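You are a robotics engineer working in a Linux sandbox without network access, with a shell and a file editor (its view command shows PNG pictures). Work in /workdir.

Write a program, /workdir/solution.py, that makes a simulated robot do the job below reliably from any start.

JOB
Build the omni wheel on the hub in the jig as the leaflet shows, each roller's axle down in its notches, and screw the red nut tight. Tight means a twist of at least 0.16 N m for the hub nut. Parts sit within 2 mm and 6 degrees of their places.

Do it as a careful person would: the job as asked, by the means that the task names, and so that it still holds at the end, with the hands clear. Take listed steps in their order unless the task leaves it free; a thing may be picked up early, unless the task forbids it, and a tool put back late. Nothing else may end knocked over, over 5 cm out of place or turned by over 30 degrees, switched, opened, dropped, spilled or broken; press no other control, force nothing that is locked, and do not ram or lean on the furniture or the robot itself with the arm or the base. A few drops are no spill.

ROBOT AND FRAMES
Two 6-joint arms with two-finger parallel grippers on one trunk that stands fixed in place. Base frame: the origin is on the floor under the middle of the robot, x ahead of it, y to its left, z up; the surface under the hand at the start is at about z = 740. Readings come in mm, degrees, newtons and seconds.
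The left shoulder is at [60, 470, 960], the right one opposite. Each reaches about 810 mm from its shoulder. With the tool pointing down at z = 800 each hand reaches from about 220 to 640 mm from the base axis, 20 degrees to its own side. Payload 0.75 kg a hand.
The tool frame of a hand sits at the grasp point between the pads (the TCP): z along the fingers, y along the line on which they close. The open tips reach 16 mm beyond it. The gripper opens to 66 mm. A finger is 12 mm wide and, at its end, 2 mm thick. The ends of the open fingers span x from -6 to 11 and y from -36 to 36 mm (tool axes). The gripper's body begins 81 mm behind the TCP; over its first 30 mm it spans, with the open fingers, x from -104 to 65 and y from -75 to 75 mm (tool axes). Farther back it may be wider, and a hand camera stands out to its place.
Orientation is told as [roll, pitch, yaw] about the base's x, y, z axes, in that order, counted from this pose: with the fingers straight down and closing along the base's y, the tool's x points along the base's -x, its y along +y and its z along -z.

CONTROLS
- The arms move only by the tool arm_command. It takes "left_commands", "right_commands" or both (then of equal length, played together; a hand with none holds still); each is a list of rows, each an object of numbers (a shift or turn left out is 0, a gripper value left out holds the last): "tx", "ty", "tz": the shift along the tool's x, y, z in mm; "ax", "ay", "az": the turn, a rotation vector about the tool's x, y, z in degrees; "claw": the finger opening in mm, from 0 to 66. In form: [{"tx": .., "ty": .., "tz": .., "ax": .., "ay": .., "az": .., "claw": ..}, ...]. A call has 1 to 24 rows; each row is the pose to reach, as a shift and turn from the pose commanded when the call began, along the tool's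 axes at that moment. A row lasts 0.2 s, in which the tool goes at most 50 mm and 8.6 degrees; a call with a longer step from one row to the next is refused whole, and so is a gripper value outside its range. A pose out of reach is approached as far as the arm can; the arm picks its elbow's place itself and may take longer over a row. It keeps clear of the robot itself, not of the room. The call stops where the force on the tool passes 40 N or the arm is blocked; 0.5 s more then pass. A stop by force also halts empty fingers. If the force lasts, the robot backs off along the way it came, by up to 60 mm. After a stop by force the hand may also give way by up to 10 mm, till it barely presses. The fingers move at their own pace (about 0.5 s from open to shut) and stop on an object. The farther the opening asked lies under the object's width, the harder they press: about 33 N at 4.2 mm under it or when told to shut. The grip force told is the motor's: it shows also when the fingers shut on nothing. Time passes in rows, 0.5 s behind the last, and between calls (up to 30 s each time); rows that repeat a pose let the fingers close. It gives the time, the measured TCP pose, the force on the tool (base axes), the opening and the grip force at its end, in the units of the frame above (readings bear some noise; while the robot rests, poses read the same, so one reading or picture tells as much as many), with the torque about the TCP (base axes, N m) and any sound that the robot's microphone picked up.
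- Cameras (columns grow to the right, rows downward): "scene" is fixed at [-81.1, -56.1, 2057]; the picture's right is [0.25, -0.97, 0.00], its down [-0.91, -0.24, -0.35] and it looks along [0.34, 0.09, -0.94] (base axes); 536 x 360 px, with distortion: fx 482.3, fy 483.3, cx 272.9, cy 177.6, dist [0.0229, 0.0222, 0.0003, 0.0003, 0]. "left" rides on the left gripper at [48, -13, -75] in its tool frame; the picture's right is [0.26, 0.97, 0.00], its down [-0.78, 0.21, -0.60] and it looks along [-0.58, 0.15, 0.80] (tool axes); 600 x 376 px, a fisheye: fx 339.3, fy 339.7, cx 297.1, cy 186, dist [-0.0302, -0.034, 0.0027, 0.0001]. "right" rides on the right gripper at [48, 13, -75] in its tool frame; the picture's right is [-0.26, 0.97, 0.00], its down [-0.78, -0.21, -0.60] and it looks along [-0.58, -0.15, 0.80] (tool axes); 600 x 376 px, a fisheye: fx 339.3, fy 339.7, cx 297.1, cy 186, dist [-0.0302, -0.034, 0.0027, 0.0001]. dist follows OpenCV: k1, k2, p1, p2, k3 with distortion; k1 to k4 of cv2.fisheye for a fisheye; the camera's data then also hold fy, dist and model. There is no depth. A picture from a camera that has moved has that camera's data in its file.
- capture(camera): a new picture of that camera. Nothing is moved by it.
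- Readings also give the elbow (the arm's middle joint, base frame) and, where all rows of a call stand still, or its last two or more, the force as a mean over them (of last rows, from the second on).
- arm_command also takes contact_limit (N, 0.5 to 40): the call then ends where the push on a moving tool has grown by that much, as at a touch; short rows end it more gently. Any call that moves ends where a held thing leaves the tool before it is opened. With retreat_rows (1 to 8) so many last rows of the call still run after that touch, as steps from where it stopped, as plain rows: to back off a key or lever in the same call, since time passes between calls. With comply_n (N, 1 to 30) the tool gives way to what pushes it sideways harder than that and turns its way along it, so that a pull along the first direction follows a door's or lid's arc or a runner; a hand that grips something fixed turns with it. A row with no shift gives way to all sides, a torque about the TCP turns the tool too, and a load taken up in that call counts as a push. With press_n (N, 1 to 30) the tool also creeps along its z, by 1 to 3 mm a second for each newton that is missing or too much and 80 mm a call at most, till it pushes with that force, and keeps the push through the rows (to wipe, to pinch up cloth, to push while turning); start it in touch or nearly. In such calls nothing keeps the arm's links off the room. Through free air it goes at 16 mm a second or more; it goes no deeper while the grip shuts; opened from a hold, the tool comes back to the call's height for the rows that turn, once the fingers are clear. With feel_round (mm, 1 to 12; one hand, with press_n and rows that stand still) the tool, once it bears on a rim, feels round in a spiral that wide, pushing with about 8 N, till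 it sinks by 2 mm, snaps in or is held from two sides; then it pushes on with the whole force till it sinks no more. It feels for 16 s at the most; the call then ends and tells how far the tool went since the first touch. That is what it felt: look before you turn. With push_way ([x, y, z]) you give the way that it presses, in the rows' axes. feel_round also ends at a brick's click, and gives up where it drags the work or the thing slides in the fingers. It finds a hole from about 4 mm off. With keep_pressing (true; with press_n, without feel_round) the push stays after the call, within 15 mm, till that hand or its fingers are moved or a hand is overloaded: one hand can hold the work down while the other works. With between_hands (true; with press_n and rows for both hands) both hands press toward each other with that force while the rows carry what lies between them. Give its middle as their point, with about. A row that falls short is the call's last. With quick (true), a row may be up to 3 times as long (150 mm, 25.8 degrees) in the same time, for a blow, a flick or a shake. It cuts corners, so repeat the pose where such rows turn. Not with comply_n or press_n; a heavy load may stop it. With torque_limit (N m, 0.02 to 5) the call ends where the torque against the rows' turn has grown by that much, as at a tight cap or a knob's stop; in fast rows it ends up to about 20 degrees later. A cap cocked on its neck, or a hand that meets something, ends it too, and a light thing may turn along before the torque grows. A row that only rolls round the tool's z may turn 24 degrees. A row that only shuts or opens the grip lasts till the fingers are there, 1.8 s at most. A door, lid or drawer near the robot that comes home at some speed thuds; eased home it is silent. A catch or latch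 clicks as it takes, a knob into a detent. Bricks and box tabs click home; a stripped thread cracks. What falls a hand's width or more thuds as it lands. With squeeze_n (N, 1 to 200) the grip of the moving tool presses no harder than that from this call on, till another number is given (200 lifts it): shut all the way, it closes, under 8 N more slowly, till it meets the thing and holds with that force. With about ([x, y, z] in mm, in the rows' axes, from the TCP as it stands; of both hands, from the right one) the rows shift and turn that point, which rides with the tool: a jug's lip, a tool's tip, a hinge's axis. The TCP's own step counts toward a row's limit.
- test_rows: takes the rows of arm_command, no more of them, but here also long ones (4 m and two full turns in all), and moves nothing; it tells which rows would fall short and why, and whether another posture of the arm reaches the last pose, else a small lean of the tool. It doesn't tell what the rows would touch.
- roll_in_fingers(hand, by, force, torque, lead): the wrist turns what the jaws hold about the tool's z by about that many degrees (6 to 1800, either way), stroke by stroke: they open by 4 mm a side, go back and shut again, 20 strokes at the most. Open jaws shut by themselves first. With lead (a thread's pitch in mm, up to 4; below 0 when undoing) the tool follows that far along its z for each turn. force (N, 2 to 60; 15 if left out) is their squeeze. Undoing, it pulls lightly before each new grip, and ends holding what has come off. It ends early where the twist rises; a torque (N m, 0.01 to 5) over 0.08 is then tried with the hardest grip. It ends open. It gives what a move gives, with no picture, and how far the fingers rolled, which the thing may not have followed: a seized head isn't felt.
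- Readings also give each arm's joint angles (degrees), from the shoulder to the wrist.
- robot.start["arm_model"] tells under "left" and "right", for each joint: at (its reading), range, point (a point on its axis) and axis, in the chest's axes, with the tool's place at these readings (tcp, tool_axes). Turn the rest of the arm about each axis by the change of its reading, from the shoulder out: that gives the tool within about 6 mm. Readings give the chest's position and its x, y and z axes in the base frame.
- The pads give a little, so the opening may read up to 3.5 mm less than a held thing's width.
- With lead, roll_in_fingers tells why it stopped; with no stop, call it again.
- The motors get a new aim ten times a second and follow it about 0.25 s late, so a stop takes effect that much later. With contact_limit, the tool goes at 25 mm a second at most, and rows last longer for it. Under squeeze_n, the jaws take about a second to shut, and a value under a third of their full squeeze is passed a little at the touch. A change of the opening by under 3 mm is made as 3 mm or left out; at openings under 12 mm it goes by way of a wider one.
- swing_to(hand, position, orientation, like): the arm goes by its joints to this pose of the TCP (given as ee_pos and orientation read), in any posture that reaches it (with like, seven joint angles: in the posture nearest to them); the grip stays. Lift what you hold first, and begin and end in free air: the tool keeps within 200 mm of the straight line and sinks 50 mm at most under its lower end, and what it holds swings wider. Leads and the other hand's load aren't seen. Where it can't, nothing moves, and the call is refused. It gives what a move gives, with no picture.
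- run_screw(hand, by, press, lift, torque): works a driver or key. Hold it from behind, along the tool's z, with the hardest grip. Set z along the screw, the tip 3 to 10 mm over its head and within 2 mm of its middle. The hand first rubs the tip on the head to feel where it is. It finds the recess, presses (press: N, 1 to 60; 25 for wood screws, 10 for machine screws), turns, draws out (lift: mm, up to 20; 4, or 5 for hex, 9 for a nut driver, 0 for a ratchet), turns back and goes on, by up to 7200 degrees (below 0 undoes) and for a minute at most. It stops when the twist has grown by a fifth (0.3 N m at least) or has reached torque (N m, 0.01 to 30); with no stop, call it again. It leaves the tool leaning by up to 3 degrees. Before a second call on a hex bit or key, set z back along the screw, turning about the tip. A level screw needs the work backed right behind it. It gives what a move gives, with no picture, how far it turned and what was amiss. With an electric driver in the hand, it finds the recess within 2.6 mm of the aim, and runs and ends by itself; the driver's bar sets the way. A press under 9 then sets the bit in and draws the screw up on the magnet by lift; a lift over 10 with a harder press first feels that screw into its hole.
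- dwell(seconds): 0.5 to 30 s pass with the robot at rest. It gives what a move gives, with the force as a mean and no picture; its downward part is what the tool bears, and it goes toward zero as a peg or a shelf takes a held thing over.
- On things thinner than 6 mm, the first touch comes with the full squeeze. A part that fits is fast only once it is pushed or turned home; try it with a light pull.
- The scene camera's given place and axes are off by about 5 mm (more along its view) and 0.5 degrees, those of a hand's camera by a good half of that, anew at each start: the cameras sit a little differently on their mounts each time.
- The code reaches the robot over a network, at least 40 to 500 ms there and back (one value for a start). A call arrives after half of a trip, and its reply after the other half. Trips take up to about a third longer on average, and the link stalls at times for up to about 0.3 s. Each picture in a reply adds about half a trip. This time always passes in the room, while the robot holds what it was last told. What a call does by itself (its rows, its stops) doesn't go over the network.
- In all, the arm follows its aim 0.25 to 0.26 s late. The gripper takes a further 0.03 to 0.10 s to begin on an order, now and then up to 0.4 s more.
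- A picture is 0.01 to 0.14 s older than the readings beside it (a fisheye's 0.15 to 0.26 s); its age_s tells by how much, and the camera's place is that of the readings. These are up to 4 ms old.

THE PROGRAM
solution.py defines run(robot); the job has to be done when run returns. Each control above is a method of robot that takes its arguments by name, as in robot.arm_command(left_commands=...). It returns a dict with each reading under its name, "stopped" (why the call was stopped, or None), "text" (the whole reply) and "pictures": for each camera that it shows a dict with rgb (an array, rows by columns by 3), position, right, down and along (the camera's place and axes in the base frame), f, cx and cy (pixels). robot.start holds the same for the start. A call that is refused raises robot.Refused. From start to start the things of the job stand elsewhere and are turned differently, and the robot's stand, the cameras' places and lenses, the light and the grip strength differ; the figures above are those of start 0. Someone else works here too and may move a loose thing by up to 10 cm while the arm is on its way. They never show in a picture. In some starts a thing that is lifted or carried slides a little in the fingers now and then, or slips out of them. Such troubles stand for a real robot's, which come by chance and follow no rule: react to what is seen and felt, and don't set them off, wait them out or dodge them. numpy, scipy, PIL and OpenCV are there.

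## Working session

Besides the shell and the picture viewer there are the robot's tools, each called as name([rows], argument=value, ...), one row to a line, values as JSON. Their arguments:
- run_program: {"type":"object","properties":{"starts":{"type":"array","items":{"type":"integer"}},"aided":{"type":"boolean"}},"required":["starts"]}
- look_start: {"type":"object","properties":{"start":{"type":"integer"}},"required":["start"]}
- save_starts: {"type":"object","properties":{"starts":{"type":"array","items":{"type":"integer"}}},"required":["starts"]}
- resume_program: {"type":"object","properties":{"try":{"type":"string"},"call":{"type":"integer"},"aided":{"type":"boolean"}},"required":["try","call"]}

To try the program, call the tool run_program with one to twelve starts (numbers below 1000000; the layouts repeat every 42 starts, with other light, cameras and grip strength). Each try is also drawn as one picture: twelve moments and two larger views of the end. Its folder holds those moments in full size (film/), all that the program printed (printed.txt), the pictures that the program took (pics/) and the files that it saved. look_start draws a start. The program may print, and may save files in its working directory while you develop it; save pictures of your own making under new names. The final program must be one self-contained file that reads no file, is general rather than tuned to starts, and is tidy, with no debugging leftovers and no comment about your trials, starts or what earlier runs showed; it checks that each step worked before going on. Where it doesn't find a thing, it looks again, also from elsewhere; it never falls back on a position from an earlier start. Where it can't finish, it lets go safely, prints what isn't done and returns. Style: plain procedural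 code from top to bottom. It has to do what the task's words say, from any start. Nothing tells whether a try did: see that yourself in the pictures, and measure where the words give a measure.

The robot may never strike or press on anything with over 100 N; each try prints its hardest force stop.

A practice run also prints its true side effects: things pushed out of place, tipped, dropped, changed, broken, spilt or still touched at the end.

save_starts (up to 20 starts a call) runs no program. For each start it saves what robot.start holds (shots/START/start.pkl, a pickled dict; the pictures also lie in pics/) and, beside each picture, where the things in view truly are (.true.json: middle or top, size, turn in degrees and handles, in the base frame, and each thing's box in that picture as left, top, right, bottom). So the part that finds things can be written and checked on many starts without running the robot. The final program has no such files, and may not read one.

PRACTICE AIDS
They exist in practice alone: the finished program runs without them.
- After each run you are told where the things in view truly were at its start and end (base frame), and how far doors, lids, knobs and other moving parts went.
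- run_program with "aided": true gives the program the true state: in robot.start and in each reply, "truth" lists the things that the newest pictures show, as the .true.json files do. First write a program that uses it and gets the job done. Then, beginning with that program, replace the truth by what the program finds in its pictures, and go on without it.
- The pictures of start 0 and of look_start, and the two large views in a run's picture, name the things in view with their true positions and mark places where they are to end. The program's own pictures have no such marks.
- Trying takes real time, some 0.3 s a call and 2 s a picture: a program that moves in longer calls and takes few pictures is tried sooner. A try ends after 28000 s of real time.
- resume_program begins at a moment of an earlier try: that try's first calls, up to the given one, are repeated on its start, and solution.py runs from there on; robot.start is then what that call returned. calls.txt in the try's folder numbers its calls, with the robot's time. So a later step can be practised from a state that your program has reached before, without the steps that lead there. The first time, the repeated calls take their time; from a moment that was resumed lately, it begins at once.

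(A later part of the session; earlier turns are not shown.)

```bash
cd /workdir && cp -r src src_037 && cat src/[a-y]_*.py > solution.py && wc solution.py && python3 -m pyflakes solution.py; python3 - <<'E'
import ast,re
s=open('solution.py').read()
t=ast.parse(s)
names=[]
for n in t.body:
    if isinstance(n,(ast.FunctionDef,ast.ClassDef)): names.append(n.name)
    elif isinstance(n,ast.Assign):
        for tg in n.targets:
            for m in ast.walk(tg):
                if isinstance(m,ast.Name): names.append(m.id)
for n in names:
    c=len(re.findall(r'\b'+n+r'\b',s))
    if c<2: print('unused',n)
print(len(names))
E
sed -n 1,420p solution.py
```

```text
 1732 10248 82050 solution.py
200
"""Builds the omni wheel on the hub in the jig: notched plate, eight rollers, star plate, nut.

The scene camera maps the table. Each part is then measured with a hand camera by fitting its
outline, taken, measured again in the fingers and lowered into place against a fresh measurement
of the wheel. Lengths are in mm, angles in degrees, and poses are 4 x 4 matrices.
"""
from types import SimpleNamespace

import cv2
import numpy as np
from numpy.linalg import inv, norm
from scipy.spatial import ConvexHull
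from scipy.spatial.transform import Rotation

TABLE = 740.0
UP = np.array([0.0, 0.0, 1.0])
HANDS = ("left", "right")
SHOULDERS = {"left": np.array([60.0, 470.0, 960.0]), "right": np.array([60.0, -470.0, 960.0])}

job = SimpleNamespace()  # all that is known about the robot and the table during a run


class Trouble(Exception):
    """The job cannot be carried on."""


# ------------------------------------------------------------------ poses and solids

def pose(rotation=np.eye(3), place=(0, 0, 0)):
    frame = np.zeros(np.broadcast_shapes(np.shape(rotation)[:-2], np.shape(place)[:-1]) + (4, 4))
    frame[..., :3, :3], frame[..., :3, 3], frame[..., 3, 3] = rotation, place, 1
    return frame


def shift(place):
    return pose(place=place)


def spin(axis, degrees):
    angles = np.radians(degrees)
    frame = pose(place=np.zeros(np.shape(angles) + (3,)))
    first, second = {"x": (1, 2), "y": (2, 0), "z": (0, 1)}[axis]
    frame[..., first, first] = frame[..., second, second] = np.cos(angles)
    frame[..., second, first], frame[..., first, second] = np.sin(angles), -np.sin(angles)
    return frame


def turn_between(first, second):
    """The rotation vector, in the outer axes, that turns the first pose into the second."""
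    return Rotation.from_matrix(second[:3, :3] @ first[:3, :3].T).as_rotvec(degrees=True)


def turned(frame, vector):
    """The pose turned about its own origin by a rotation vector in the outer axes."""
    return pose(Rotation.from_rotvec(vector, degrees=True).as_matrix() @ frame[:3, :3], frame[:3, 3])


def placed(frame, points):
    offset = frame[..., None, :3, 3] if frame.ndim > 2 else frame[:3, 3]
    return points @ np.swapaxes(frame[..., :3, :3], -1, -2) + offset


def unit(vectors):
    return vectors / (norm(vectors, axis=-1, keepdims=True) + 1e-12)


def grid(*axes):
    return np.stack(np.meshgrid(*axes, indexing="ij"), -1).reshape(-1, len(axes)).astype(float)


def spread(limit, step):
    return step * np.arange(-int(limit / step), int(limit / step) + 1)


def level(outline, z):
    return np.c_[np.array(outline, float), np.full(len(outline), z)]


def circle(radius, count=32, start=0.0):
    angles = np.radians(start) + np.linspace(0, 2 * np.pi, count, endpoint=False)
    return radius * np.c_[np.cos(angles), np.sin(angles)]


def oblong(x, y):
    return np.array([(x, y), (-x, y), (-x, -y), (x, -y)], float)


def loop(outline, z):
    return level(np.vstack([outline, outline[:1]]), z)


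def uprights(outline, low, high):
    return list(np.stack([level(outline, low), level(outline, high)], 1))


def solid(*corners):
    """A convex body as (planes, corners); the planes' values are negative inside it."""
    corners = np.vstack(corners).astype(float)
    return np.unique(ConvexHull(corners).equations.round(5), axis=0), corners


def prism(outline, low, high):
    return solid(level(outline, low), level(outline, high))


def solids_at(frame, solids):
    back = inv(frame)
    return [(planes @ back, placed(frame, corners)) for planes, corners in solids]


def hidden(points, eye, solids, slack):
    """Which points the solids, each shrunk by slack, hide from the eye."""
    covered = np.zeros(len(points), bool)
    for planes, _ in solids:
        rate = (eye - points) @ planes[:, :3].T + 1e-9
        crossing = -(points @ planes[:, :3].T + planes[:, 3] + slack) / rate
        covered |= np.where(rate < 0, crossing, 0).max(1).clip(0) < np.where(rate > 0, crossing, 1).min(1).clip(None, 1)
    return covered


def clearance(tools, points, solids, enough):
    """For each tool pose, how far the points that ride on it stay from the solids, up to enough.

    Points far behind the finger tips lie far apart, so they count as balls.
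    """
    radii = np.interp(points[:, 2], (-81, -20), (9, 0))
    cloud = placed(tools, points).reshape(-1, 3)
    order = np.argsort(cloud[:, 2])
    x, y, z = cloud[order].T.copy()
    gaps = np.full(len(cloud), enough + 9.0)
    for planes, corners in solids:
        low, high = corners.min(0) - enough - 9, corners.max(0) + enough + 9
        end = np.searchsorted(z, high[2])
        near = order[:end][(x[:end] > low[0]) & (x[:end] < high[0]) & (y[:end] > low[1]) & (y[:end] < high[1])]
        gaps[near] = np.minimum(gaps[near], (planes[:, :3] @ cloud[near].T + planes[:, 3:]).max(0))
    return (gaps.reshape(len(tools), len(points)) - radii).min(1).clip(None, enough)


def traced(lines, step=2.0):
    """Points along the polylines, with the direction of the line at each."""
    starts = np.vstack([line[:-1] for line in lines])
    spans = np.vstack([np.diff(line, axis=0) for line in lines])
    counts = np.maximum(1, np.round(norm(spans, axis=1) / step)).astype(int)
    which = np.repeat(np.arange(len(starts)), counts)
    shares = np.concatenate([(np.arange(count) + 0.5) / count for count in counts])
    return starts[which] + shares[:, None] * spans[which], unit(spans)[which]


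# ------------------------------------------------------------------ the parts and the gripper
# The origin of the hub, a plate or the nut is the middle of its underside; a plate's x points
# through a pocket. The origin of a roller is its middle, and its y is the axle.

FLANGE_TOP, SHANK_TOP, STUD_TOP = 31.8, 62.8, 75.7
NOTCHED_HEIGHT, STAR_HEIGHT, NUT_HEIGHT = 14.6, 16.0, 14.5
SEAT = (50.0, 0.0, 11.5)  # the middle of a roller whose axle is down in the notches
BARREL = np.array([(-10.6, 10.25), (-9.85, 11.05), (-7.5, 11.4), (-5, 11.65), (-2.5, 11.8), (0, 11.85),
                   (2.5, 11.8), (5, 11.65), (7.5, 11.4), (9.85, 11.05), (10.6, 10.25)])  # (y, radius)
TIP = 15.3  # the finger tips along the tool's z
TIPS = np.array([3.3, 0.0, TIP])  # the point midway between them, in the tool's axes
TIPS_DOWN = spin("y", 180) @ shift(-TIPS)  # the tool pointing down with that point at the origin


def part(name, lines, solids, **more):
    edges = traced(lines)
    usual = dict(radius=max((norm(corners[:, :2], axis=1).max() for _, corners in solids), default=0),
                 edges=lambda eye: edges, dark=False, rough_grasps=[], lift=0.0, axis=2, least_share=0.55, viewing=80,
                 doubt=(15, 15, 15, 5, 5, 8), doubt_in_hand=(4, 4, 4, 5, 5, 5))
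    return SimpleNamespace(name=name, solids=solids, **{**usual, **more})


def make_grasps(poses, width):
    """Tool poses in a part's own axes, each with the part's width between the fingers."""
    return np.array([(tool, width) for tool in poses], [("pose", float, (4, 4)), ("width", float)])


def boss_grasps(height, yaws, width):
    """Grasps that take a round boss of this height by its sides, at several leans."""
    return make_grasps([shift(UP * (height + 5 * np.sin(np.radians(abs(lean))))) @ spin("z", yaw) @ spin("y", lean) @ TIPS_DOWN
                        for yaw in yaws for lean in range(-45, 50, 5)], width)


def with_mirror(half):
    """The outline of a plate's arm from its half; the arm's middle lies at 22.5 degrees."""
    half = np.array(half, float)
    return np.vstack([half, (half @ np.array([[1, 1], [1, -1]]) / np.sqrt(2))[::-1]])


def on_arm(x):
    return x, x * np.tan(np.pi / 8)


def make_plate(name, arm_lines, arm_solids, height):
    """A plate from one of its eight arms: a disc with a round boss and a square hole."""
    turns = spin("z", np.arange(0, 360, 45))
    lines = [placed(turn, line) for turn in turns for line in arm_lines]
    lines += [loop(circle(17), height), loop(circle(17), 3.7), loop(oblong(8.15, 8.15), height)]
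    solids = [body for turn in turns for body in solids_at(turn, arm_solids)]
    solids += [prism(circle(40.2, 8, 22.5), 0, 3.7), prism(circle(17, 24), 0, height)]
    return part(name, lines, solids, height=height, twins=turns[::2], bulk=prism(circle(61, 16), 0, height),
                grasps=boss_grasps(height - 8.5, range(0, 90, 10), 34), yaws=range(0, 90, 5),
                shell=np.vstack([level(circle(radius, 24), z) for radius in (20, 40, 60) for z in (0, height)]))


def make_notched_plate():
    top, side = NOTCHED_HEIGHT, 11.75
    inner = with_mirror([(33.9, side), (46.4, side), on_arm(46.4)])
    outer = with_mirror([on_arm(53.75), (53.75, side), (58.4, side), on_arm(55.5)])
    stop = with_mirror([(48, 17), (52.5, 17), on_arm(52.5)])
    foot = with_mirror([(37.2, side), (58.4, side), on_arm(55.5)])
    floor = with_mirror([(48, side), (52.5, side)])
    pocket = np.array([(37.2, -side), (37.2, side)])
    lines = [loop(inner, top), level(outer, top), level(stop, top), level(foot, 0), level(pocket, 0), level(pocket, 3.7),
             level(floor[:2], 9.8), level(floor[2:], 9.8), *uprights(outer[[2, 5]], 0, top), *uprights(inner[[0, 5]], 3.7, top)]
    solids = [prism(inner, 0, top), prism(outer[:4], 0, top), prism(outer[4:], 0, top), prism(stop, 0, top),
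              prism(np.vstack([inner, outer]), 0, 9.4)]
    return make_plate("notched plate", lines, solids, top)


def make_star_plate():
    arm = with_mirror([(37.2, 12.05), (58.5, 12.05), on_arm(55.45)])
    lines = [level(np.vstack([(37.2, -12.05), arm]), z) for z in (0, 3.85)]
    return make_plate("star plate", lines, [prism(arm, 0, 3.85)], STAR_HEIGHT)


def make_hub():
    base, block, shank, chamfer = oblong(39.8, 49.65), oblong(21.95, 21.95), oblong(8.05, 8.05), oblong(6.1, 6.1)
    lines = [loop(base, 0), loop(base, 4.7), loop(block, 4.7), loop(block, 26), *uprights(block, 4.7, 26),
             loop(circle(23.65), FLANGE_TOP), loop(shank, FLANGE_TOP), loop(shank, 60.2), *uprights(shank, FLANGE_TOP, 60.2),
             loop(chamfer, SHANK_TOP), loop(circle(4.05, 16), STUD_TOP)]
    lines += [loop(circle(3.3, 12) + bolt, 6.9) for bolt in oblong(30.1, 40.2)]
    solids = [prism(base, 0, 4.7), prism(block, 0, 26), prism(circle(23.65, 24), 26, FLANGE_TOP),
              solid(level(shank, 0), level(shank, 60.2), level(chamfer, SHANK_TOP)),
              solid(level(circle(5, 12), 0), level(circle(5, 12), STUD_TOP - 1), level(circle(4.05, 12), STUD_TOP))]
    return part("hub", lines, solids, least_share=0.45)


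def make_nut():
    """A knurled disc on a narrow collar."""
    lines = [loop(circle(16, 64), NUT_HEIGHT), loop(circle(16, 64), 5.1), loop(circle(5.45, 32), NUT_HEIGHT)]
    bulk = prism(circle(16, 24), 0, NUT_HEIGHT)
    return part("nut", lines, [prism(circle(16, 32), 5.1, NUT_HEIGHT)], twins=spin("z", np.arange(0, 360, 10)), bulk=bulk,
                grasps=boss_grasps(4.0, [0], 32), shell=bulk[1], yaws=[0], viewing=50, least_share=0.62,
                doubt=(15, 15, 15, 3, 3, 0.01), doubt_in_hand=(3, 3, 3, 3, 3, 0.01))


def make_hub_top():
    """What shows of the hub above a plate."""
    shank = oblong(8.05, 8.05)
    lines = [loop(shank, 60.2), *uprights(shank, 46, 60.2), loop(oblong(6.1, 6.1), SHANK_TOP), loop(circle(4.05, 16), STUD_TOP)]
    return part("hub top", lines, make_hub().solids)


def barrel_outline(eye, ends=True):
    """The silhouette of a roller as the eye sees it: both flanks and the rims of its ends."""
    y, radius = BARREL[1:-1].T
    bearing, distance = np.arctan2(eye[2], eye[0]), np.hypot(eye[0], eye[2])
    graze = np.arccos(np.clip((radius + np.gradient(radius, y) * (eye[1] - y)) / distance, -1, 1))
    lines = [np.c_[radius * np.cos(bearing + side * graze), y, radius * np.sin(bearing + side * graze)] for side in (1, -1)]
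    for end, (rim, shoulder) in ((-1, BARREL[:2]), (1, BARREL[:-3:-1])) if ends else ():
        beyond = end * (eye[1] - rim[0])
        y, radius = shoulder if abs(beyond) > distance else rim
        angles = bearing + np.pi * (beyond > 0) + np.linspace(-1.25, 1.25, 17)
        lines.append(np.c_[radius * np.cos(angles), np.full(17, y), radius * np.sin(angles)])
    return traced(lines, 1.2)


def roller_outline(eye):
    """The silhouette of the barrel and of the ends of its axle."""
    across = 1.5 * unit(np.cross((0, 1, 0), eye))
    axle = [np.outer((11.2, 16.2), (0, end, 0)) + side * across for end in (1, -1) for side in (1, -1)]
    return [np.vstack(pair) for pair in zip(barrel_outline(eye), traced(axle, 1.2))]


def make_roller():
    """A barrel on a thin axle. It is seated when held across the barrel; the rough grasps only serve to shift it."""
    def rings(profile, count):
        return np.vstack([level(circle(radius, count), y)[:, [0, 2, 1]] for y, radius in profile])

    def rough(yaws, leans, height, width):
        return make_grasps([spin("z", yaw) @ spin("y", lean) @ shift(UP * height) @ TIPS_DOWN
                            for yaw, lean in grid(yaws, np.outer((1, -1), leans).ravel())], width)

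    body, axle = solid(rings(BARREL[[0, 2, 8, 10]], 16)), solid(rings([(-16.5, 1.5), (16.5, 1.5)], 6))
    across = [spin("z", 90) @ spin("y", lean) @ shift((-lean / 25, 0, -4)) @ TIPS_DOWN for lean in range(-50, 55, 5)]
    aslant = rough((25, 40, 55, 72, 108, 125, 140, 155), range(20, 60, 5), -2, 28.5)
    by_the_ends = rough((-22, -11, 0, 11, 22), (30, 40, 50), 4.5, 24.5)
    rolls = spin("y", np.arange(0, 360, 5))
    return part("roller", [axle[1]], [axle, body], edges=barrel_outline, dark=True, lift=12.0, axis=1,
                twins=np.vstack([rolls, rolls @ spin("z", 180)]), bulk=prism(circle(16, 12), -12, 12),
                grasps=make_grasps(across, 24), rough_grasps=[aslant, by_the_ends],
                shell=np.vstack([body[1], axle[1]]), yaws=range(0, 180, 12), viewing=50, least_share=0.6,
                doubt=(15, 15, 15, 3, 0.01, 15), doubt_in_hand=(0.7, 3, 3, 2, 0.01, 1))


def finger_section(opening, side, back):
    """The corners of a finger's cross-section, this far back from its tip."""
    far, near = -1.35 - 0.353 * back, 8.5 + 0.198 * back
    inner, outer = opening / 2 + 0.096 * back, opening / 2 + 1.7 + 0.436 * back
    return level([(far, side * inner), (near, side * inner), (near, side * outer), (far, side * outer)], TIP - back)


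def finger_solids(opening):
    """The fingers and their mounts, which hide part of a hand's picture."""
    fingers = [solid(finger_section(opening, side, 0), finger_section(opening, side, 96)) for side in (1, -1)]
    mounts = [prism(oblong(25, 12) + (2, side * (opening / 2 + 18)), -81, -47) for side in (1, -1)]
    return fingers + mounts


def finger_edges(opening):
    """The edges of the fingers that the hand's own camera sees."""
    lines = []
    for side in (1, -1):
        def edge(corner, *backs):
            return np.array([finger_section(opening, side, back)[corner] for back in backs])
        lines += [finger_section(opening, side, 0)[:2], edge(0, 1.5, 45), edge(1, 10, 30), edge(2, 2, 28)]
    return part("fingers", lines, [])


def gripper_points(opening):
    """Points on the fingers and in their rail, the camera and the housings, for keeping them clear of things."""
    backs = (0, 1.5, 3, 5, 7.5, 10, 14, 19, 25, 32, 40, 50, 62, 78)
    sections = [finger_section(opening, side, back) for side in (1, -1) for back in backs]
    fingers = [traced([np.vstack([section, section[:1]])], 6 + (TIP - section[0, 2]) / 8)[0] for section in sections]
    boxes = [((-20, 20), (-75, 75), (-104, -81)), ((45, 65), (-25, 25), (-93, -70)),
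             ((-104, -57), (-24, 24), (-136, -96)), ((-35, 25), (-30, 30), (-180, -122))]
    body = [grid(*[np.linspace(low, high, 2 + (high - low) // 21) for low, high in box]) for box in boxes]
    return np.vstack(sections + fingers + body)


HUB, HUB_TOP, NOTCHED, STAR = make_hub(), make_hub_top(), make_notched_plate(), make_star_plate()
NUT, ROLLER = make_nut(), make_roller()
FLANKS = SimpleNamespace(**{**vars(ROLLER), "edges": lambda eye: barrel_outline(eye, ends=False)})  # of a seated roller
WHOLE_ROLLER = SimpleNamespace(**{**vars(ROLLER), "edges": roller_outline, "dark": False, "doubt": (15, 15, 15, 15, 0.01, 15)})


# ------------------------------------------------------------------ finding outlines in pictures

def camera_pose(picture):
    axes = np.c_[picture["right"], picture["down"], picture["along"]]
    return pose(Rotation.from_matrix(axes).as_matrix(), picture["position"])


def make_view(picture, camera, blockers=()):
    """A picture with the pose of its camera and the solids that are in its way."""
    rgb = picture["rgb"].astype(np.float32)
    return SimpleNamespace(lens=picture, camera=camera, rgb=rgb, smooth=cv2.GaussianBlur(rgb, (0, 0), 0.7),
                           blockers=list(blockers))


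def project(view, points):
    lens, k = view.lens, view.lens["dist"]
    x, y, z = np.moveaxis(placed(inv(view.camera), points), -1, 0)
    off_axis = np.hypot(x, y) + 1e-9
    angle = np.minimum(np.arctan2(off_axis, z), 1.3)
    if lens["model"] == "fisheye":
        scale = angle * np.polyval([k[3], k[2], k[1], k[0], 1], angle ** 2) / off_axis
    else:
        scale = np.tan(angle) * np.polyval([k[4], k[1], k[0], 1], np.minimum(np.tan(angle) ** 2, 1)) / off_axis
    return np.stack([lens["cx"] + lens["f"] * scale * x, lens["cy"] + lens["fy"] * scale * y], -1)


def sampled(image, pixels):
    pixels = pixels.astype(np.float32)
    return cv2.remap(image, pixels[..., 0], pixels[..., 1], cv2.INTER_LINEAR)


def in_picture(view, pixels):
    return (pixels > 5).all(1) & (pixels < np.array(view.rgb.shape[1::-1]) - 6).all(1)


def visible_edges(view, model, frame, blockers):
    """The model's edge points that show in the view, their pixels, and the edges' normals there."""
    eye = view.camera[:3, 3]
    points, tangents = model.edges(placed(inv(frame), eye))
    world = placed(frame, points)
    pixels = project(view, world)
    normals = unit(project(view, placed(frame, points + 0.1 * tangents)) - pixels)[:, ::-1] * (1, -1)
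    if model.dark:
        normals *= np.sign(((pixels - project(view, frame[:3, 3])) * normals).sum(1))[:, None]
    keep = np.flatnonzero(in_picture(view, pixels))
    keep = keep[~hidden(world[keep], eye, view.blockers, -1.2)]
    keep = keep[~hidden(world[keep], eye, blockers, -0.4)]
    keep = keep[~hidden(world[keep], eye, solids_at(frame, model.solids), 0.5 if model.dark else 0.15)]
    return points[keep], pixels[keep], normals[keep]


def nearest_edges(view, pixels, normals, reach, dark):
    """How far along each normal the picture has an edge, and whether it has one within reach."""
    steps = spread(reach + 1, 0.5)
    line = pixels[:, None] + steps[:, None] * normals[:, None]
    along = (normals[:, ::-1] * (1, -1))[:, None]
    colours = sum(sampled(view.smooth, line + side * along) for side in (-1, 0, 1)) / 3
    change = colours[:, 2:] - colours[:, :-2]
    slope = change.sum(2).clip(0) / np.sqrt(3) if dark else norm(change, axis=2)
    strength = slope / np.sqrt(4 * colours[:, 1:-1].mean(2) + 32)
    before, here, after = slope[:, :-2], slope[:, 1:-1], slope[:, 2:]
    peaks = np.where((here >= before) & (here >= after), strength[:, 1:-1], 0)
    steps = steps[2:-2]
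    best = np.arange(len(pixels)), (np.sqrt(peaks.clip(0, 1)) * np.exp(-0.5 * (steps / reach) ** 2)).argmax(1)
    between = 0.25 * (before - after)[best] / np.minimum((before - 2 * here + after)[best], -1e-6)
    return steps[best[1]] + between.clip(-0.25, 0.25), peaks[best] > 0.18


def fit(view, model, guess, blockers, doubt, reaches=(6, 4, 3, 2, 2)):
    """Moves the guessed pose until the model's edges lie on the picture's.

    doubt tells how far the guess may be off, along and about its own axes. The result holds the
    pose, the number of edge points that agree with the picture and their share of those in view.
    """
    def moved(values):
        return guess @ pose(Rotation.from_rotvec(values[3:], degrees=True).as_matrix(), values[:3])

    values, pull = np.zeros(6), np.diag(1 / np.square(np.array(doubt, float)))
    for reach in reaches:
        points, pixels, normals = visible_edges(view, model, moved(values), blockers)
        if len(points) < 10:
            return SimpleNamespace(pose=guess, count=0, share=0.0)
        offsets, found = nearest_edges(view, pixels, normals, reach, model.dark)
        slopes = np.stack([((project(view, placed(moved(values + 0.01 * axis), points)) - pixels) * normals).sum(1) / 0.01
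                           for axis in np.eye(6)], 1)
python3.13: No module named pyflakes
```

run_program(starts=[32,33,34,35,36,37,38,39,40,41])

```text
start 32: the program ran to its end; ended at 974 s after 613 calls; force stops 0; side effects: none; picture: runs/038_start32/film.png
truly, at the start (base frame, mm): notched plate middle [389.0, -143.0, 747.0], turned 176.0 degrees; star plate middle [533.0, -104.0, 748.0], turned -97.0 degrees; rubber roller middle [577.0, 70.0, 752.0], turned -61.0 degrees; rubber roller middle [344.0, 5.0, 752.0], turned -67.0 degrees; rubber roller middle [504.0, 355.0, 752.0], turned 105.0 degrees; rubber roller middle [603.0, 149.0, 752.0], turned -119.0 degrees; rubber roller middle [450.0, 373.0, 752.0], turned -170.0 degrees; rubber roller middle [603.0, 317.0, 761.0], turned -90.0 degrees; rubber roller middle [320.0, 159.0, 752.0], turned 95.0 degrees; rubber roller middle [393.0, 362.0, 752.0], turned 6.0 degrees; hub nut middle [383.0, 130.0, 747.0], turned 88.0 degrees; wheel hub middle [490.0, 80.0, 782.0], turned -90.0 degrees; parts board middle [480.0, 255.0, 746.0], turned -90.0 degrees; red lead middle [443.0, -365.0, 743.0]; red plug middle [537.0, -341.0, 746.0], turned -90.0 degrees
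truly, at the end (base frame, mm): notched plate middle [490.0, 80.0, 779.0], turned -91.0 degrees; star plate middle [490.0, 80.0, 795.0], turned -1.0 degrees; rubber roller middle [441.0, 82.0, 784.0], turned 179.0 degrees; rubber roller middle [527.0, 114.0, 784.0], turned -136.0 degrees; rubber roller middle [456.0, 117.0, 784.0], turned -46.0 degrees; rubber roller middle [540.0, 79.0, 784.0], turned 178.0 degrees; rubber roller middle [492.0, 130.0, 784.0], turned -91.0 degrees; rubber roller middle [525.0, 45.0, 784.0], turned 134.0 degrees; rubber roller middle [454.0, 46.0, 784.0], turned 44.0 degrees; rubber roller middle [489.0, 31.0, 784.0], turned 88.0 degrees; hub nut middle [490.0, 80.0, 812.0], turned -124.0 degrees; black lead middle [438.0, -470.0, 743.0]; red lead middle [443.0, -365.0, 743.0]; black plug middle [537.0, -494.0, 746.0], turned -90.0 degrees
The wheel is built and its nut is tight.

start 33: the program ran to its end; ended at 951 s after 653 calls; force stops 0; side effects: none; picture: runs/038_start33/film.png
truly, at the start (base frame, mm): notched plate middle [330.0, -247.0, 747.0], turned -173.0 degrees; star plate middle [499.0, -260.0, 748.0], turned 98.0 degrees; rubber roller middle [470.0, 219.0, 752.0], turned -76.0 degrees; rubber roller middle [547.0, 213.0, 752.0], turned -150.0 degrees; rubber roller middle [552.0, -23.0, 752.0], turned -117.0 degrees; rubber roller middle [275.0, 121.0, 752.0], turned 57.0 degrees; rubber roller middle [271.0, -14.0, 752.0], turned -47.0 degrees; rubber roller middle [417.0, 134.0, 762.0], turned -33.0 degrees; rubber roller middle [570.0, -96.0, 752.0], turned 168.0 degrees; rubber roller middle [460.0, -144.0, 752.0], turned -127.0 degrees; hub nut middle [355.0, -46.0,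 747.0], turned 70.0 degrees; wheel hub middle [440.0, -70.0, 782.0], turned -90.0 degrees; parts board middle [448.0, 99.0, 746.0], turned -93.0 degrees
truly, at the end (base frame, mm): notched plate middle [441.0, -70.0, 779.0], turned -179.0 degrees; star plate middle [440.0, -70.0, 795.0], turned 90.0 degrees; rubber roller middle [439.0, -20.0, 784.0], turned -90.0 degrees; rubber roller middle [405.0, -35.0, 784.0], turned 136.0 degrees; rubber roller middle [475.0, -34.0, 784.0], turned -134.0 degrees; rubber roller middle [391.0, -70.0, 784.0], turned -179.0 degrees; rubber roller middle [476.0, -104.0, 784.0], turned -44.0 degrees; rubber roller middle [442.0, -119.0, 784.0], turned -89.0 degrees; rubber roller middle [490.0, -70.0, 784.0], turned -179.0 degrees; rubber roller middle [405.0, -105.0, 784.0], turned -134.0 degrees; hub nut middle [440.0, -70.0, 812.0], turned -152.0 degrees; black lead middle [388.0, -620.0, 743.0]; red lead middle [393.0, -515.0, 743.0]; black plug middle [487.0, -596.0, 746.0], turned -90.0 degrees; black plug middle [487.0, -644.0, 746.0], turned -90.0 degrees; red plug middle [486.0, -539.0, 746.0], turned -90.0 degrees
The wheel is built and its nut is tight.

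start 34: the program ran to its end; ended at 1134 s after 700 calls; force stops 0; side effects: none; picture: runs/038_start34/film.png
truly, at the start (base frame, mm): notched plate middle [422.0, -134.0, 747.0], turned -82.0 degrees; star plate middle [580.0, -79.0, 748.0], turned 178.0 degrees; rubber roller middle [639.0, 408.0, 752.0], turned 129.0 degrees; rubber roller middle [450.0, 199.0, 752.0], turned 172.0 degrees; rubber roller middle [361.0, 29.0, 752.0], turned -3.0 degrees; rubber roller middle [568.0, 135.0, 752.0], turned 175.0 degrees; rubber roller middle [305.0, 295.0, 752.0], turned -5.0 degrees; rubber roller middle [368.0, 185.0, 752.0], turned 39.0 degrees; rubber roller middle [584.0, 81.0, 752.0], turned 127.0 degrees; rubber roller middle [327.0, 396.0, 752.0], turned -84.0 degrees; hub nut middle [377.0, 130.0, 747.0], turned -103.0 degrees; parts board middle [480.0, 305.0, 746.0], turned -90.0 degrees; wheel hub middle [490.0, 130.0, 782.0], turned -90.0 degrees; red lead middle [443.0, -315.0, 743.0]
truly, at the end (base frame, mm): notched plate middle [490.0, 130.0, 779.0], turned -3.0 degrees; star plate middle [490.0, 130.0, 795.0], turned 178.0 degrees; rubber roller middle [539.0, 127.0, 784.0], turned -3.0 degrees; rubber roller middle [452.0, 97.0, 784.0], turned 42.0 degrees; rubber roller middle [440.0, 133.0, 784.0], turned -3.0 degrees; rubber roller middle [527.0, 163.0, 784.0], turned 42.0 degrees; rubber roller middle [493.0, 180.0, 784.0], turned 87.0 degrees; rubber roller middle [487.0, 80.0, 784.0], turned 87.0 degrees; rubber roller middle [457.0, 167.0, 784.0], turned 132.0 degrees; rubber roller middle [523.0, 93.0, 784.0], turned 132.0 degrees; hub nut middle [490.0, 130.0, 812.0], turned 10.0 degrees; black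 lead middle [438.0, -420.0, 743.0]
The wheel is built and its nut is tight.

start 35: the program ran to its end; ended at 1122 s after 795 calls; force stops 0; side effects: none; picture: runs/038_start35/film.png
truly, at the start (base frame, mm): notched plate middle [347.0, -241.0, 747.0], turned 18.0 degrees; star plate middle [537.0, -139.0, 748.0], turned -91.0 degrees; rubber roller middle [316.0, 11.0, 752.0], turned 70.0 degrees; rubber roller middle [372.0, 310.0, 752.0], turned 151.0 degrees; rubber roller middle [276.0, -105.0, 752.0], turned -102.0 degrees; rubber roller middle [571.0, 59.0, 752.0], turned 89.0 degrees; rubber roller middle [565.0, 119.0, 752.0], turned 127.0 degrees; rubber roller middle [528.0, 6.0, 752.0], turned 97.0 degrees; rubber roller middle [456.0, 313.0, 752.0], turned -180.0 degrees; rubber roller middle [301.0, 86.0, 752.0], turned 105.0 degrees; hub nut middle [429.0, -70.0, 747.0], turned 104.0 degrees; wheel hub middle [440.0, 30.0, 782.0], turned -90.0 degrees; parts board middle [430.0, 205.0, 746.0], turned -90.0 degrees
truly, at the end (base frame, mm): notched plate middle [440.0, 30.0, 779.0], turned -89.0 degrees; star plate middle [440.0, 30.0, 795.0], turned -89.0 degrees; rubber roller middle [475.0, 66.0, 784.0], turned 46.0 degrees; rubber roller middle [440.0, 80.0, 784.0], turned 91.0 degrees; rubber roller middle [390.0, 30.0, 784.0], turned 1.0 degrees; rubber roller middle [405.0, -5.0, 784.0], turned 46.0 degrees; rubber roller middle [490.0, 31.0, 784.0], turned 1.0 degrees; rubber roller middle [441.0, -20.0, 784.0], turned 91.0 degrees; rubber roller middle [405.0, 65.0, 784.0], turned 136.0 degrees; rubber roller middle [476.0, -4.0, 784.0], turned 136.0 degrees; hub nut middle [440.0, 30.0, 812.0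], turned 176.0 degrees; black lead middle [388.0, -520.0, 743.0]; red lead middle [393.0, -415.0, 743.0]; black plug middle [487.0, -544.0, 746.0], turned -90.0 degrees; black plug middle [487.0, -496.0, 746.0], turned -90.0 degrees; red plug middle [486.0, -439.0, 746.0], turned -90.0 degrees
The wheel is built and its nut is tight.

start 36: the program ran to its end; ended at 934 s after 645 calls; force stops 0; side effects: none; picture: runs/038_start36/film.png
truly, at the start (base frame, mm): notched plate middle [329.0, -275.0, 747.0], turned -70.0 degrees; star plate middle [506.0, -323.0, 748.0], turned 71.0 degrees; rubber roller middle [473.0, 210.0, 752.0], turned -174.0 degrees; rubber roller middle [265.0, 26.0, 752.0], turned -29.0 degrees; rubber roller middle [538.0, -67.0, 752.0], turned -61.0 degrees; rubber roller middle [389.0, 208.0, 752.0], turned 73.0 degrees; rubber roller middle [636.0, 216.0, 752.0], turned -44.0 degrees; rubber roller middle [519.0, 12.0, 752.0], turned 144.0 degrees; rubber roller middle [274.0, -146.0, 752.0], turned 21.0 degrees; rubber roller middle [321.0, -17.0, 752.0], turned -116.0 degrees; hub nut middle [340.0, -100.0, 747.0], turned -42.0 degrees; wheel hub middle [440.0, -70.0, 782.0], turned -90.0 degrees; parts board middle [430.0, 105.0, 746.0], turned -90.0 degrees; leaflet middle [708.0, -57.0, 873.0], turned -93.0 degrees
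truly, at the end (base frame, mm): notched plate middle [440.0, -70.0, 779.0], turned -91.0 degrees; star plate middle [440.0, -70.0, 795.0], turned 89.0 degrees; rubber roller middle [476.0, -35.0, 784.0], turned -136.0 degrees; rubber roller middle [440.0, -120.0, 784.0], turned -91.0 degrees; rubber roller middle [490.0, -70.0, 784.0], turned -1.0 degrees; rubber roller middle [441.0, -20.0, 784.0], turned 88.0 degrees; rubber roller middle [475.0, -105.0, 784.0], turned -46.0 degrees; rubber roller middle [391.0, -68.0, 784.0], turned 179.0 degrees; rubber roller middle [404.0, -104.0, 784.0], turned -136.0 degrees; rubber roller middle [406.0, -34.0, 784.0], turned 134.0 degrees; hub nut middle [440.0, -70.0, 812.0], turned 81.0 degrees; black lead middle [388.0, -620.0, 743.0]; red lead middle [393.0, -515.0, 743.0]; black plug middle [487.0, -596.0, 746.0], turned -90.0 degrees; red plug middle [486.0, -539.0, 746.0], turned -90.0 degrees; black plug middle [487.0, -644.0, 746.0], turned -90.0 degrees
The wheel is built and its nut is tight.

start 37: the program ran to its end; ended at 2 s after 2 calls; force stops 0; side effects: none; picture: runs/038_start37/film.png
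truly, at the start (base frame, mm): notched plate middle [243.0, 55.0, 747.0], turned -99.0 degrees; star plate middle [396.0, -210.0, 748.0], turned 74.0 degrees; rubber roller middle [620.0, 288.0, 752.0], turned -71.0 degrees; rubber roller middle [470.0, 132.0, 752.0], turned 175.0 degrees; rubber roller middle [310.0, 372.0, 752.0], turned -35.0 degrees; rubber roller middle [263.0, 157.0, 752.0], turned 6.0 degrees; rubber roller middle [463.0, -17.0, 752.0], turned -125.0 degrees; rubber roller middle [266.0, 254.0, 761.0], turned 122.0 degrees; rubber roller middle [393.0, 290.0, 761.0], turned -123.0 degrees; rubber roller middle [381.0, -56.0, 752.0], turned 33.0 degrees; hub nut middle [211.0, 165.0, 747.0], turned 59.0 degrees; wheel hub middle [390.0, 80.0, 782.0], turned -90.0 degrees; parts board middle [380.0, 255.0, 746.0], turned -90.0 degrees; leaflet middle [678.0, -27.0, 873.0], turned -83.0 degrees; red plug middle [437.0, -341.0, 746.0], turned -90.0 degrees; red lead middle [343.0, -365.0, 743.0]
truly, at the end (base frame, mm): notched plate middle [243.0, 55.0, 747.0], turned -99.0 degrees; star plate middle [396.0, -210.0, 748.0], turned 74.0 degrees; rubber roller middle [620.0, 288.0, 752.0], turned -71.0 degrees; rubber roller middle [470.0, 132.0, 752.0], turned 175.0 degrees; rubber roller middle [310.0, 372.0, 752.0], turned -35.0 degrees; rubber roller middle [263.0, 157.0, 752.0], turned 6.0 degrees; rubber roller middle [463.0, -17.0, 752.0], turned -125.0 degrees; rubber roller middle [266.0, 254.0, 761.0], turned 122.0 degrees; rubber roller middle [393.0, 290.0, 761.0], turned -123.0 degrees; rubber roller middle [381.0, -56.0, 752.0], turned 33.0 degrees; hub nut middle [211.0, 165.0, 747.0], turned 59.0 degrees; wheel hub middle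 [390.0, 80.0, 782.0], turned -90.0 degrees; parts board middle [380.0, 255.0, 746.0], turned -90.0 degrees; leaflet middle [678.0, -27.0, 873.0], turned -83.0 degrees; red plug middle [437.0, -341.0, 746.0], turned -90.0 degrees; red lead middle [343.0, -365.0, 743.0]
Stopped: it found no way there; nothing moved. Not done: the notched plate, the rollers, the star plate, the nut.

start 38: the program ran to its end; ended at 1326 s after 682 calls; force stops 0; side effects: none; picture: runs/038_start38/film.png
truly, at the start (base frame, mm): notched plate middle [357.0, -230.0, 747.0], turned -109.0 degrees; star plate middle [523.0, -216.0, 748.0], turned -78.0 degrees; rubber roller middle [257.0, 100.0, 752.0], turned -48.0 degrees; rubber roller middle [258.0, 226.0, 752.0], turned -65.0 degrees; rubber roller middle [352.0, -33.0, 752.0], turned 50.0 degrees; rubber roller middle [472.0, 196.0, 752.0], turned -158.0 degrees; rubber roller middle [462.0, 97.0, 761.0], turned -111.0 degrees; rubber roller middle [342.0, 217.0, 752.0], turned 62.0 degrees; rubber roller middle [347.0, 138.0, 761.0], turned 78.0 degrees; rubber roller middle [289.0, -81.0, 752.0], turned -135.0 degrees; hub nut middle [522.0, -19.0, 747.0], turned 135.0 degrees; wheel hub middle [440.0, -70.0, 782.0], turned -90.0 degrees; parts board middle [430.0, 105.0, 746.0], turned -90.0 degrees
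truly, at the end (base frame, mm): notched plate middle [440.0, -70.0, 779.0], turned -89.0 degrees; star plate middle [440.0, -70.0, 795.0], turned -89.0 degrees; rubber roller middle [390.0, -70.0, 784.0], turned 1.0 degrees; rubber roller middle [490.0, -70.0, 784.0], turned 1.0 degrees; rubber roller middle [405.0, -106.0, 784.0], turned -134.0 degrees; rubber roller middle [439.0, -20.0, 784.0], turned -89.0 degrees; rubber roller middle [404.0, -36.0, 784.0], turned 136.0 degrees; rubber roller middle [474.0, -34.0, 784.0], turned -135.0 degrees; rubber roller middle [476.0, -104.0, 784.0], turned -44.0 degrees; rubber roller middle [441.0, -120.0, 784.0], turned 91.0 degrees; hub nut middle [440.0, -70.0, 812.0], turned -120.0 degrees; black lead middle [388.0, -620.0, 743.0]; red lead middle [393.0, -515.0, 743.0]; black plug middle [487.0, -596.0, 746.0], turned -90.0 degrees; red plug middle [486.0, -539.0, 746.0], turned -90.0 degrees; black plug middle [487.0, -644.0, 746.0], turned -90.0 degrees
The wheel is built and its nut is tight.

start 39: the program ran to its end; ended at 1101 s after 686 calls; force stops 0; side effects: none; picture: runs/038_start39/film.png
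truly, at the start (base frame, mm): notched plate middle [340.0, -261.0, 747.0], turned 113.0 degrees; star plate middle [539.0, -218.0, 748.0], turned -157.0 degrees; rubber roller middle [307.0, 149.0, 754.0], turned 17.0 degrees; rubber roller middle [384.0, 221.0, 761.0], turned 139.0 degrees; rubber roller middle [347.0, 96.0, 752.0], turned -135.0 degrees; rubber roller middle [517.0, 292.0, 752.0], turned 62.0 degrees; rubber roller middle [294.0, -87.0, 752.0], turned -87.0 degrees; rubber roller middle [514.0, 224.0, 761.0], turned -125.0 degrees; rubber roller middle [582.0, 310.0, 752.0], turned 40.0 degrees; rubber roller middle [524.0, 102.0, 752.0], turned 163.0 degrees; hub nut middle [386.0, -65.0, 747.0], turned -45.0 degrees; wheel hub middle [440.0, 30.0, 782.0], turned -90.0 degrees; parts board middle [399.0, 221.0, 746.0], turned -94.0 degrees; red lead middle [393.0, -415.0, 743.0]; red plug middle [487.0, -391.0, 746.0], turned -90.0 degrees
truly, at the end (base frame, mm): notched plate middle [440.0, 30.0, 779.0], turned 178.0 degrees; star plate middle [440.0, 30.0, 795.0], turned -91.0 degrees; rubber roller middle [403.0, -3.0, 784.0], turned 44.0 degrees; rubber roller middle [474.0, -5.0, 784.0], turned -47.0 degrees; rubber roller middle [438.0, -19.0, 784.0], turned -92.0 degrees; rubber roller middle [405.0, 66.0, 784.0], turned -47.0 degrees; rubber roller middle [390.0, 32.0, 784.0], turned 178.0 degrees; rubber roller middle [476.0, 65.0, 784.0], turned -137.0 degrees; rubber roller middle [489.0, 29.0, 784.0], turned -2.0 degrees; rubber roller middle [441.0, 80.0, 784.0], turned -91.0 degrees; hub nut middle [440.0, 30.0, 812.0], turned -11.0 degrees; black lead middle [389.0, -520.0, 743.0]; red lead middle [393.0, -415.0, 743.0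]; black plug middle [487.0, -544.0, 746.0], turned -90.0 degrees; black plug middle [487.0, -496.0, 746.0], turned -90.0 degrees; red plug middle [487.0, -439.0, 746.0], turned -90.0 degrees
The wheel is built and its nut is tight.

start 40: the program ran to its end; ended at 893 s after 642 calls; force stops 0; side effects: none; picture: runs/038_start40/film.png
truly, at the start (base frame, mm): notched plate middle [403.0, -116.0, 747.0], turned 13.0 degrees; star plate middle [552.0, -148.0, 748.0], turned 0.0 degrees; rubber roller middle [404.0, 167.0, 752.0], turned 174.0 degrees; rubber roller middle [372.0, 12.0, 752.0], turned 90.0 degrees; rubber roller middle [369.0, 221.0, 752.0], turned -136.0 degrees; rubber roller middle [695.0, 416.0, 752.0], turned -89.0 degrees; rubber roller middle [595.0, 358.0, 761.0], turned 119.0 degrees; rubber roller middle [490.0, 223.0, 752.0], turned 80.0 degrees; rubber roller middle [503.0, 417.0, 752.0], turned 128.0 degrees; rubber roller middle [338.0, 132.0, 752.0], turned 2.0 degrees; hub nut middle [583.0, 173.0, 747.0], turned -41.0 degrees; wheel hub middle [490.0, 130.0, 782.0], turned -90.0 degrees; parts board middle [480.0, 305.0, 746.0], turned -90.0 degrees; red lead middle [443.0, -315.0, 743.0]; red plug middle [536.0, -291.0, 746.0], turned -90.0 degrees; leaflet middle [766.0, 107.0, 873.0], turned -88.0 degrees
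truly, at the end (base frame, mm): notched plate middle [490.0, 130.0, 779.0], turned -3.0 degrees; star plate middle [490.0, 130.0, 795.0], turned 88.0 degrees; rubber roller middle [526.0, 164.0, 784.0], turned -138.0 degrees; rubber roller middle [492.0, 180.0, 784.0], turned 88.0 degrees; rubber roller middle [453.0, 96.0, 784.0], turned -137.0 degrees; rubber roller middle [540.0, 128.0, 784.0], turned 177.0 degrees; rubber roller middle [440.0, 132.0, 784.0], turned -2.0 degrees; rubber roller middle [523.0, 93.0, 784.0], turned -48.0 degrees; rubber roller middle [457.0, 167.0, 784.0], turned 133.0 degrees; rubber roller middle [487.0, 80.0, 784.0], turned 87.0 degrees; hub nut middle [490.0, 130.0, 812.0], turned 16.0 degrees; black lead middle [438.0, -420.0, 743.0]
The wheel is built and its nut is tight.

start 41: the program ran to its end; ended at 1056 s after 788 calls; force stops 0; side effects: none; picture: runs/038_start41/film.png
truly, at the start (base frame, mm): notched plate middle [383.0, -204.0, 747.0], turned -100.0 degrees; star plate middle [546.0, -206.0, 748.0], turned -97.0 degrees; rubber roller middle [310.0, 150.0, 752.0], turned -39.0 degrees; rubber roller middle [418.0, 45.0, 752.0], turned -101.0 degrees; rubber roller middle [324.0, 260.0, 752.0], turned 130.0 degrees; rubber roller middle [570.0, -28.0, 752.0], turned -140.0 degrees; rubber roller middle [519.0, 148.0, 761.0], turned -90.0 degrees; rubber roller middle [317.0, 95.0, 752.0], turned 85.0 degrees; rubber roller middle [579.0, -98.0, 752.0], turned -114.0 degrees; rubber roller middle [318.0, -35.0, 752.0], turned -86.0 degrees; hub nut middle [389.0, -83.0, 747.0], turned 174.0 degrees; parts board middle [480.0, 155.0, 746.0], turned -90.0 degrees; wheel hub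 middle [490.0, -20.0, 782.0], turned -90.0 degrees
truly, at the end (base frame, mm): notched plate middle [490.0, -19.0, 779.0], turned 179.0 degrees; star plate middle [490.0, -19.0, 795.0], turned -91.0 degrees; rubber roller middle [527.0, 14.0, 784.0], turned 44.0 degrees; rubber roller middle [492.0, 30.0, 784.0], turned -91.0 degrees; rubber roller middle [441.0, -18.0, 784.0], turned -1.0 degrees; rubber roller middle [455.0, -54.0, 784.0], turned -136.0 degrees; rubber roller middle [457.0, 17.0, 784.0], turned 134.0 degrees; rubber roller middle [525.0, -55.0, 784.0], turned 134.0 degrees; rubber roller middle [540.0, -21.0, 784.0], turned -1.0 degrees; rubber roller middle [490.0, -69.0, 784.0], turned -92.0 degrees; hub nut middle [490.0, -20.0, 812.0], turned -106.0 degrees; black lead middle [439.0, -570.0, 743.0]; red lead middle [443.0, -465.0, 743.0]; black plug middle [537.0, -594.0, 746.0], turned -90.0 degrees; black plug middle [537.0, -546.0, 746.0], turned -90.0 degrees; red plug middle [537.0, -489.0, 746.0], turned -90.0 degrees
The wheel is built and its nut is tight.
```

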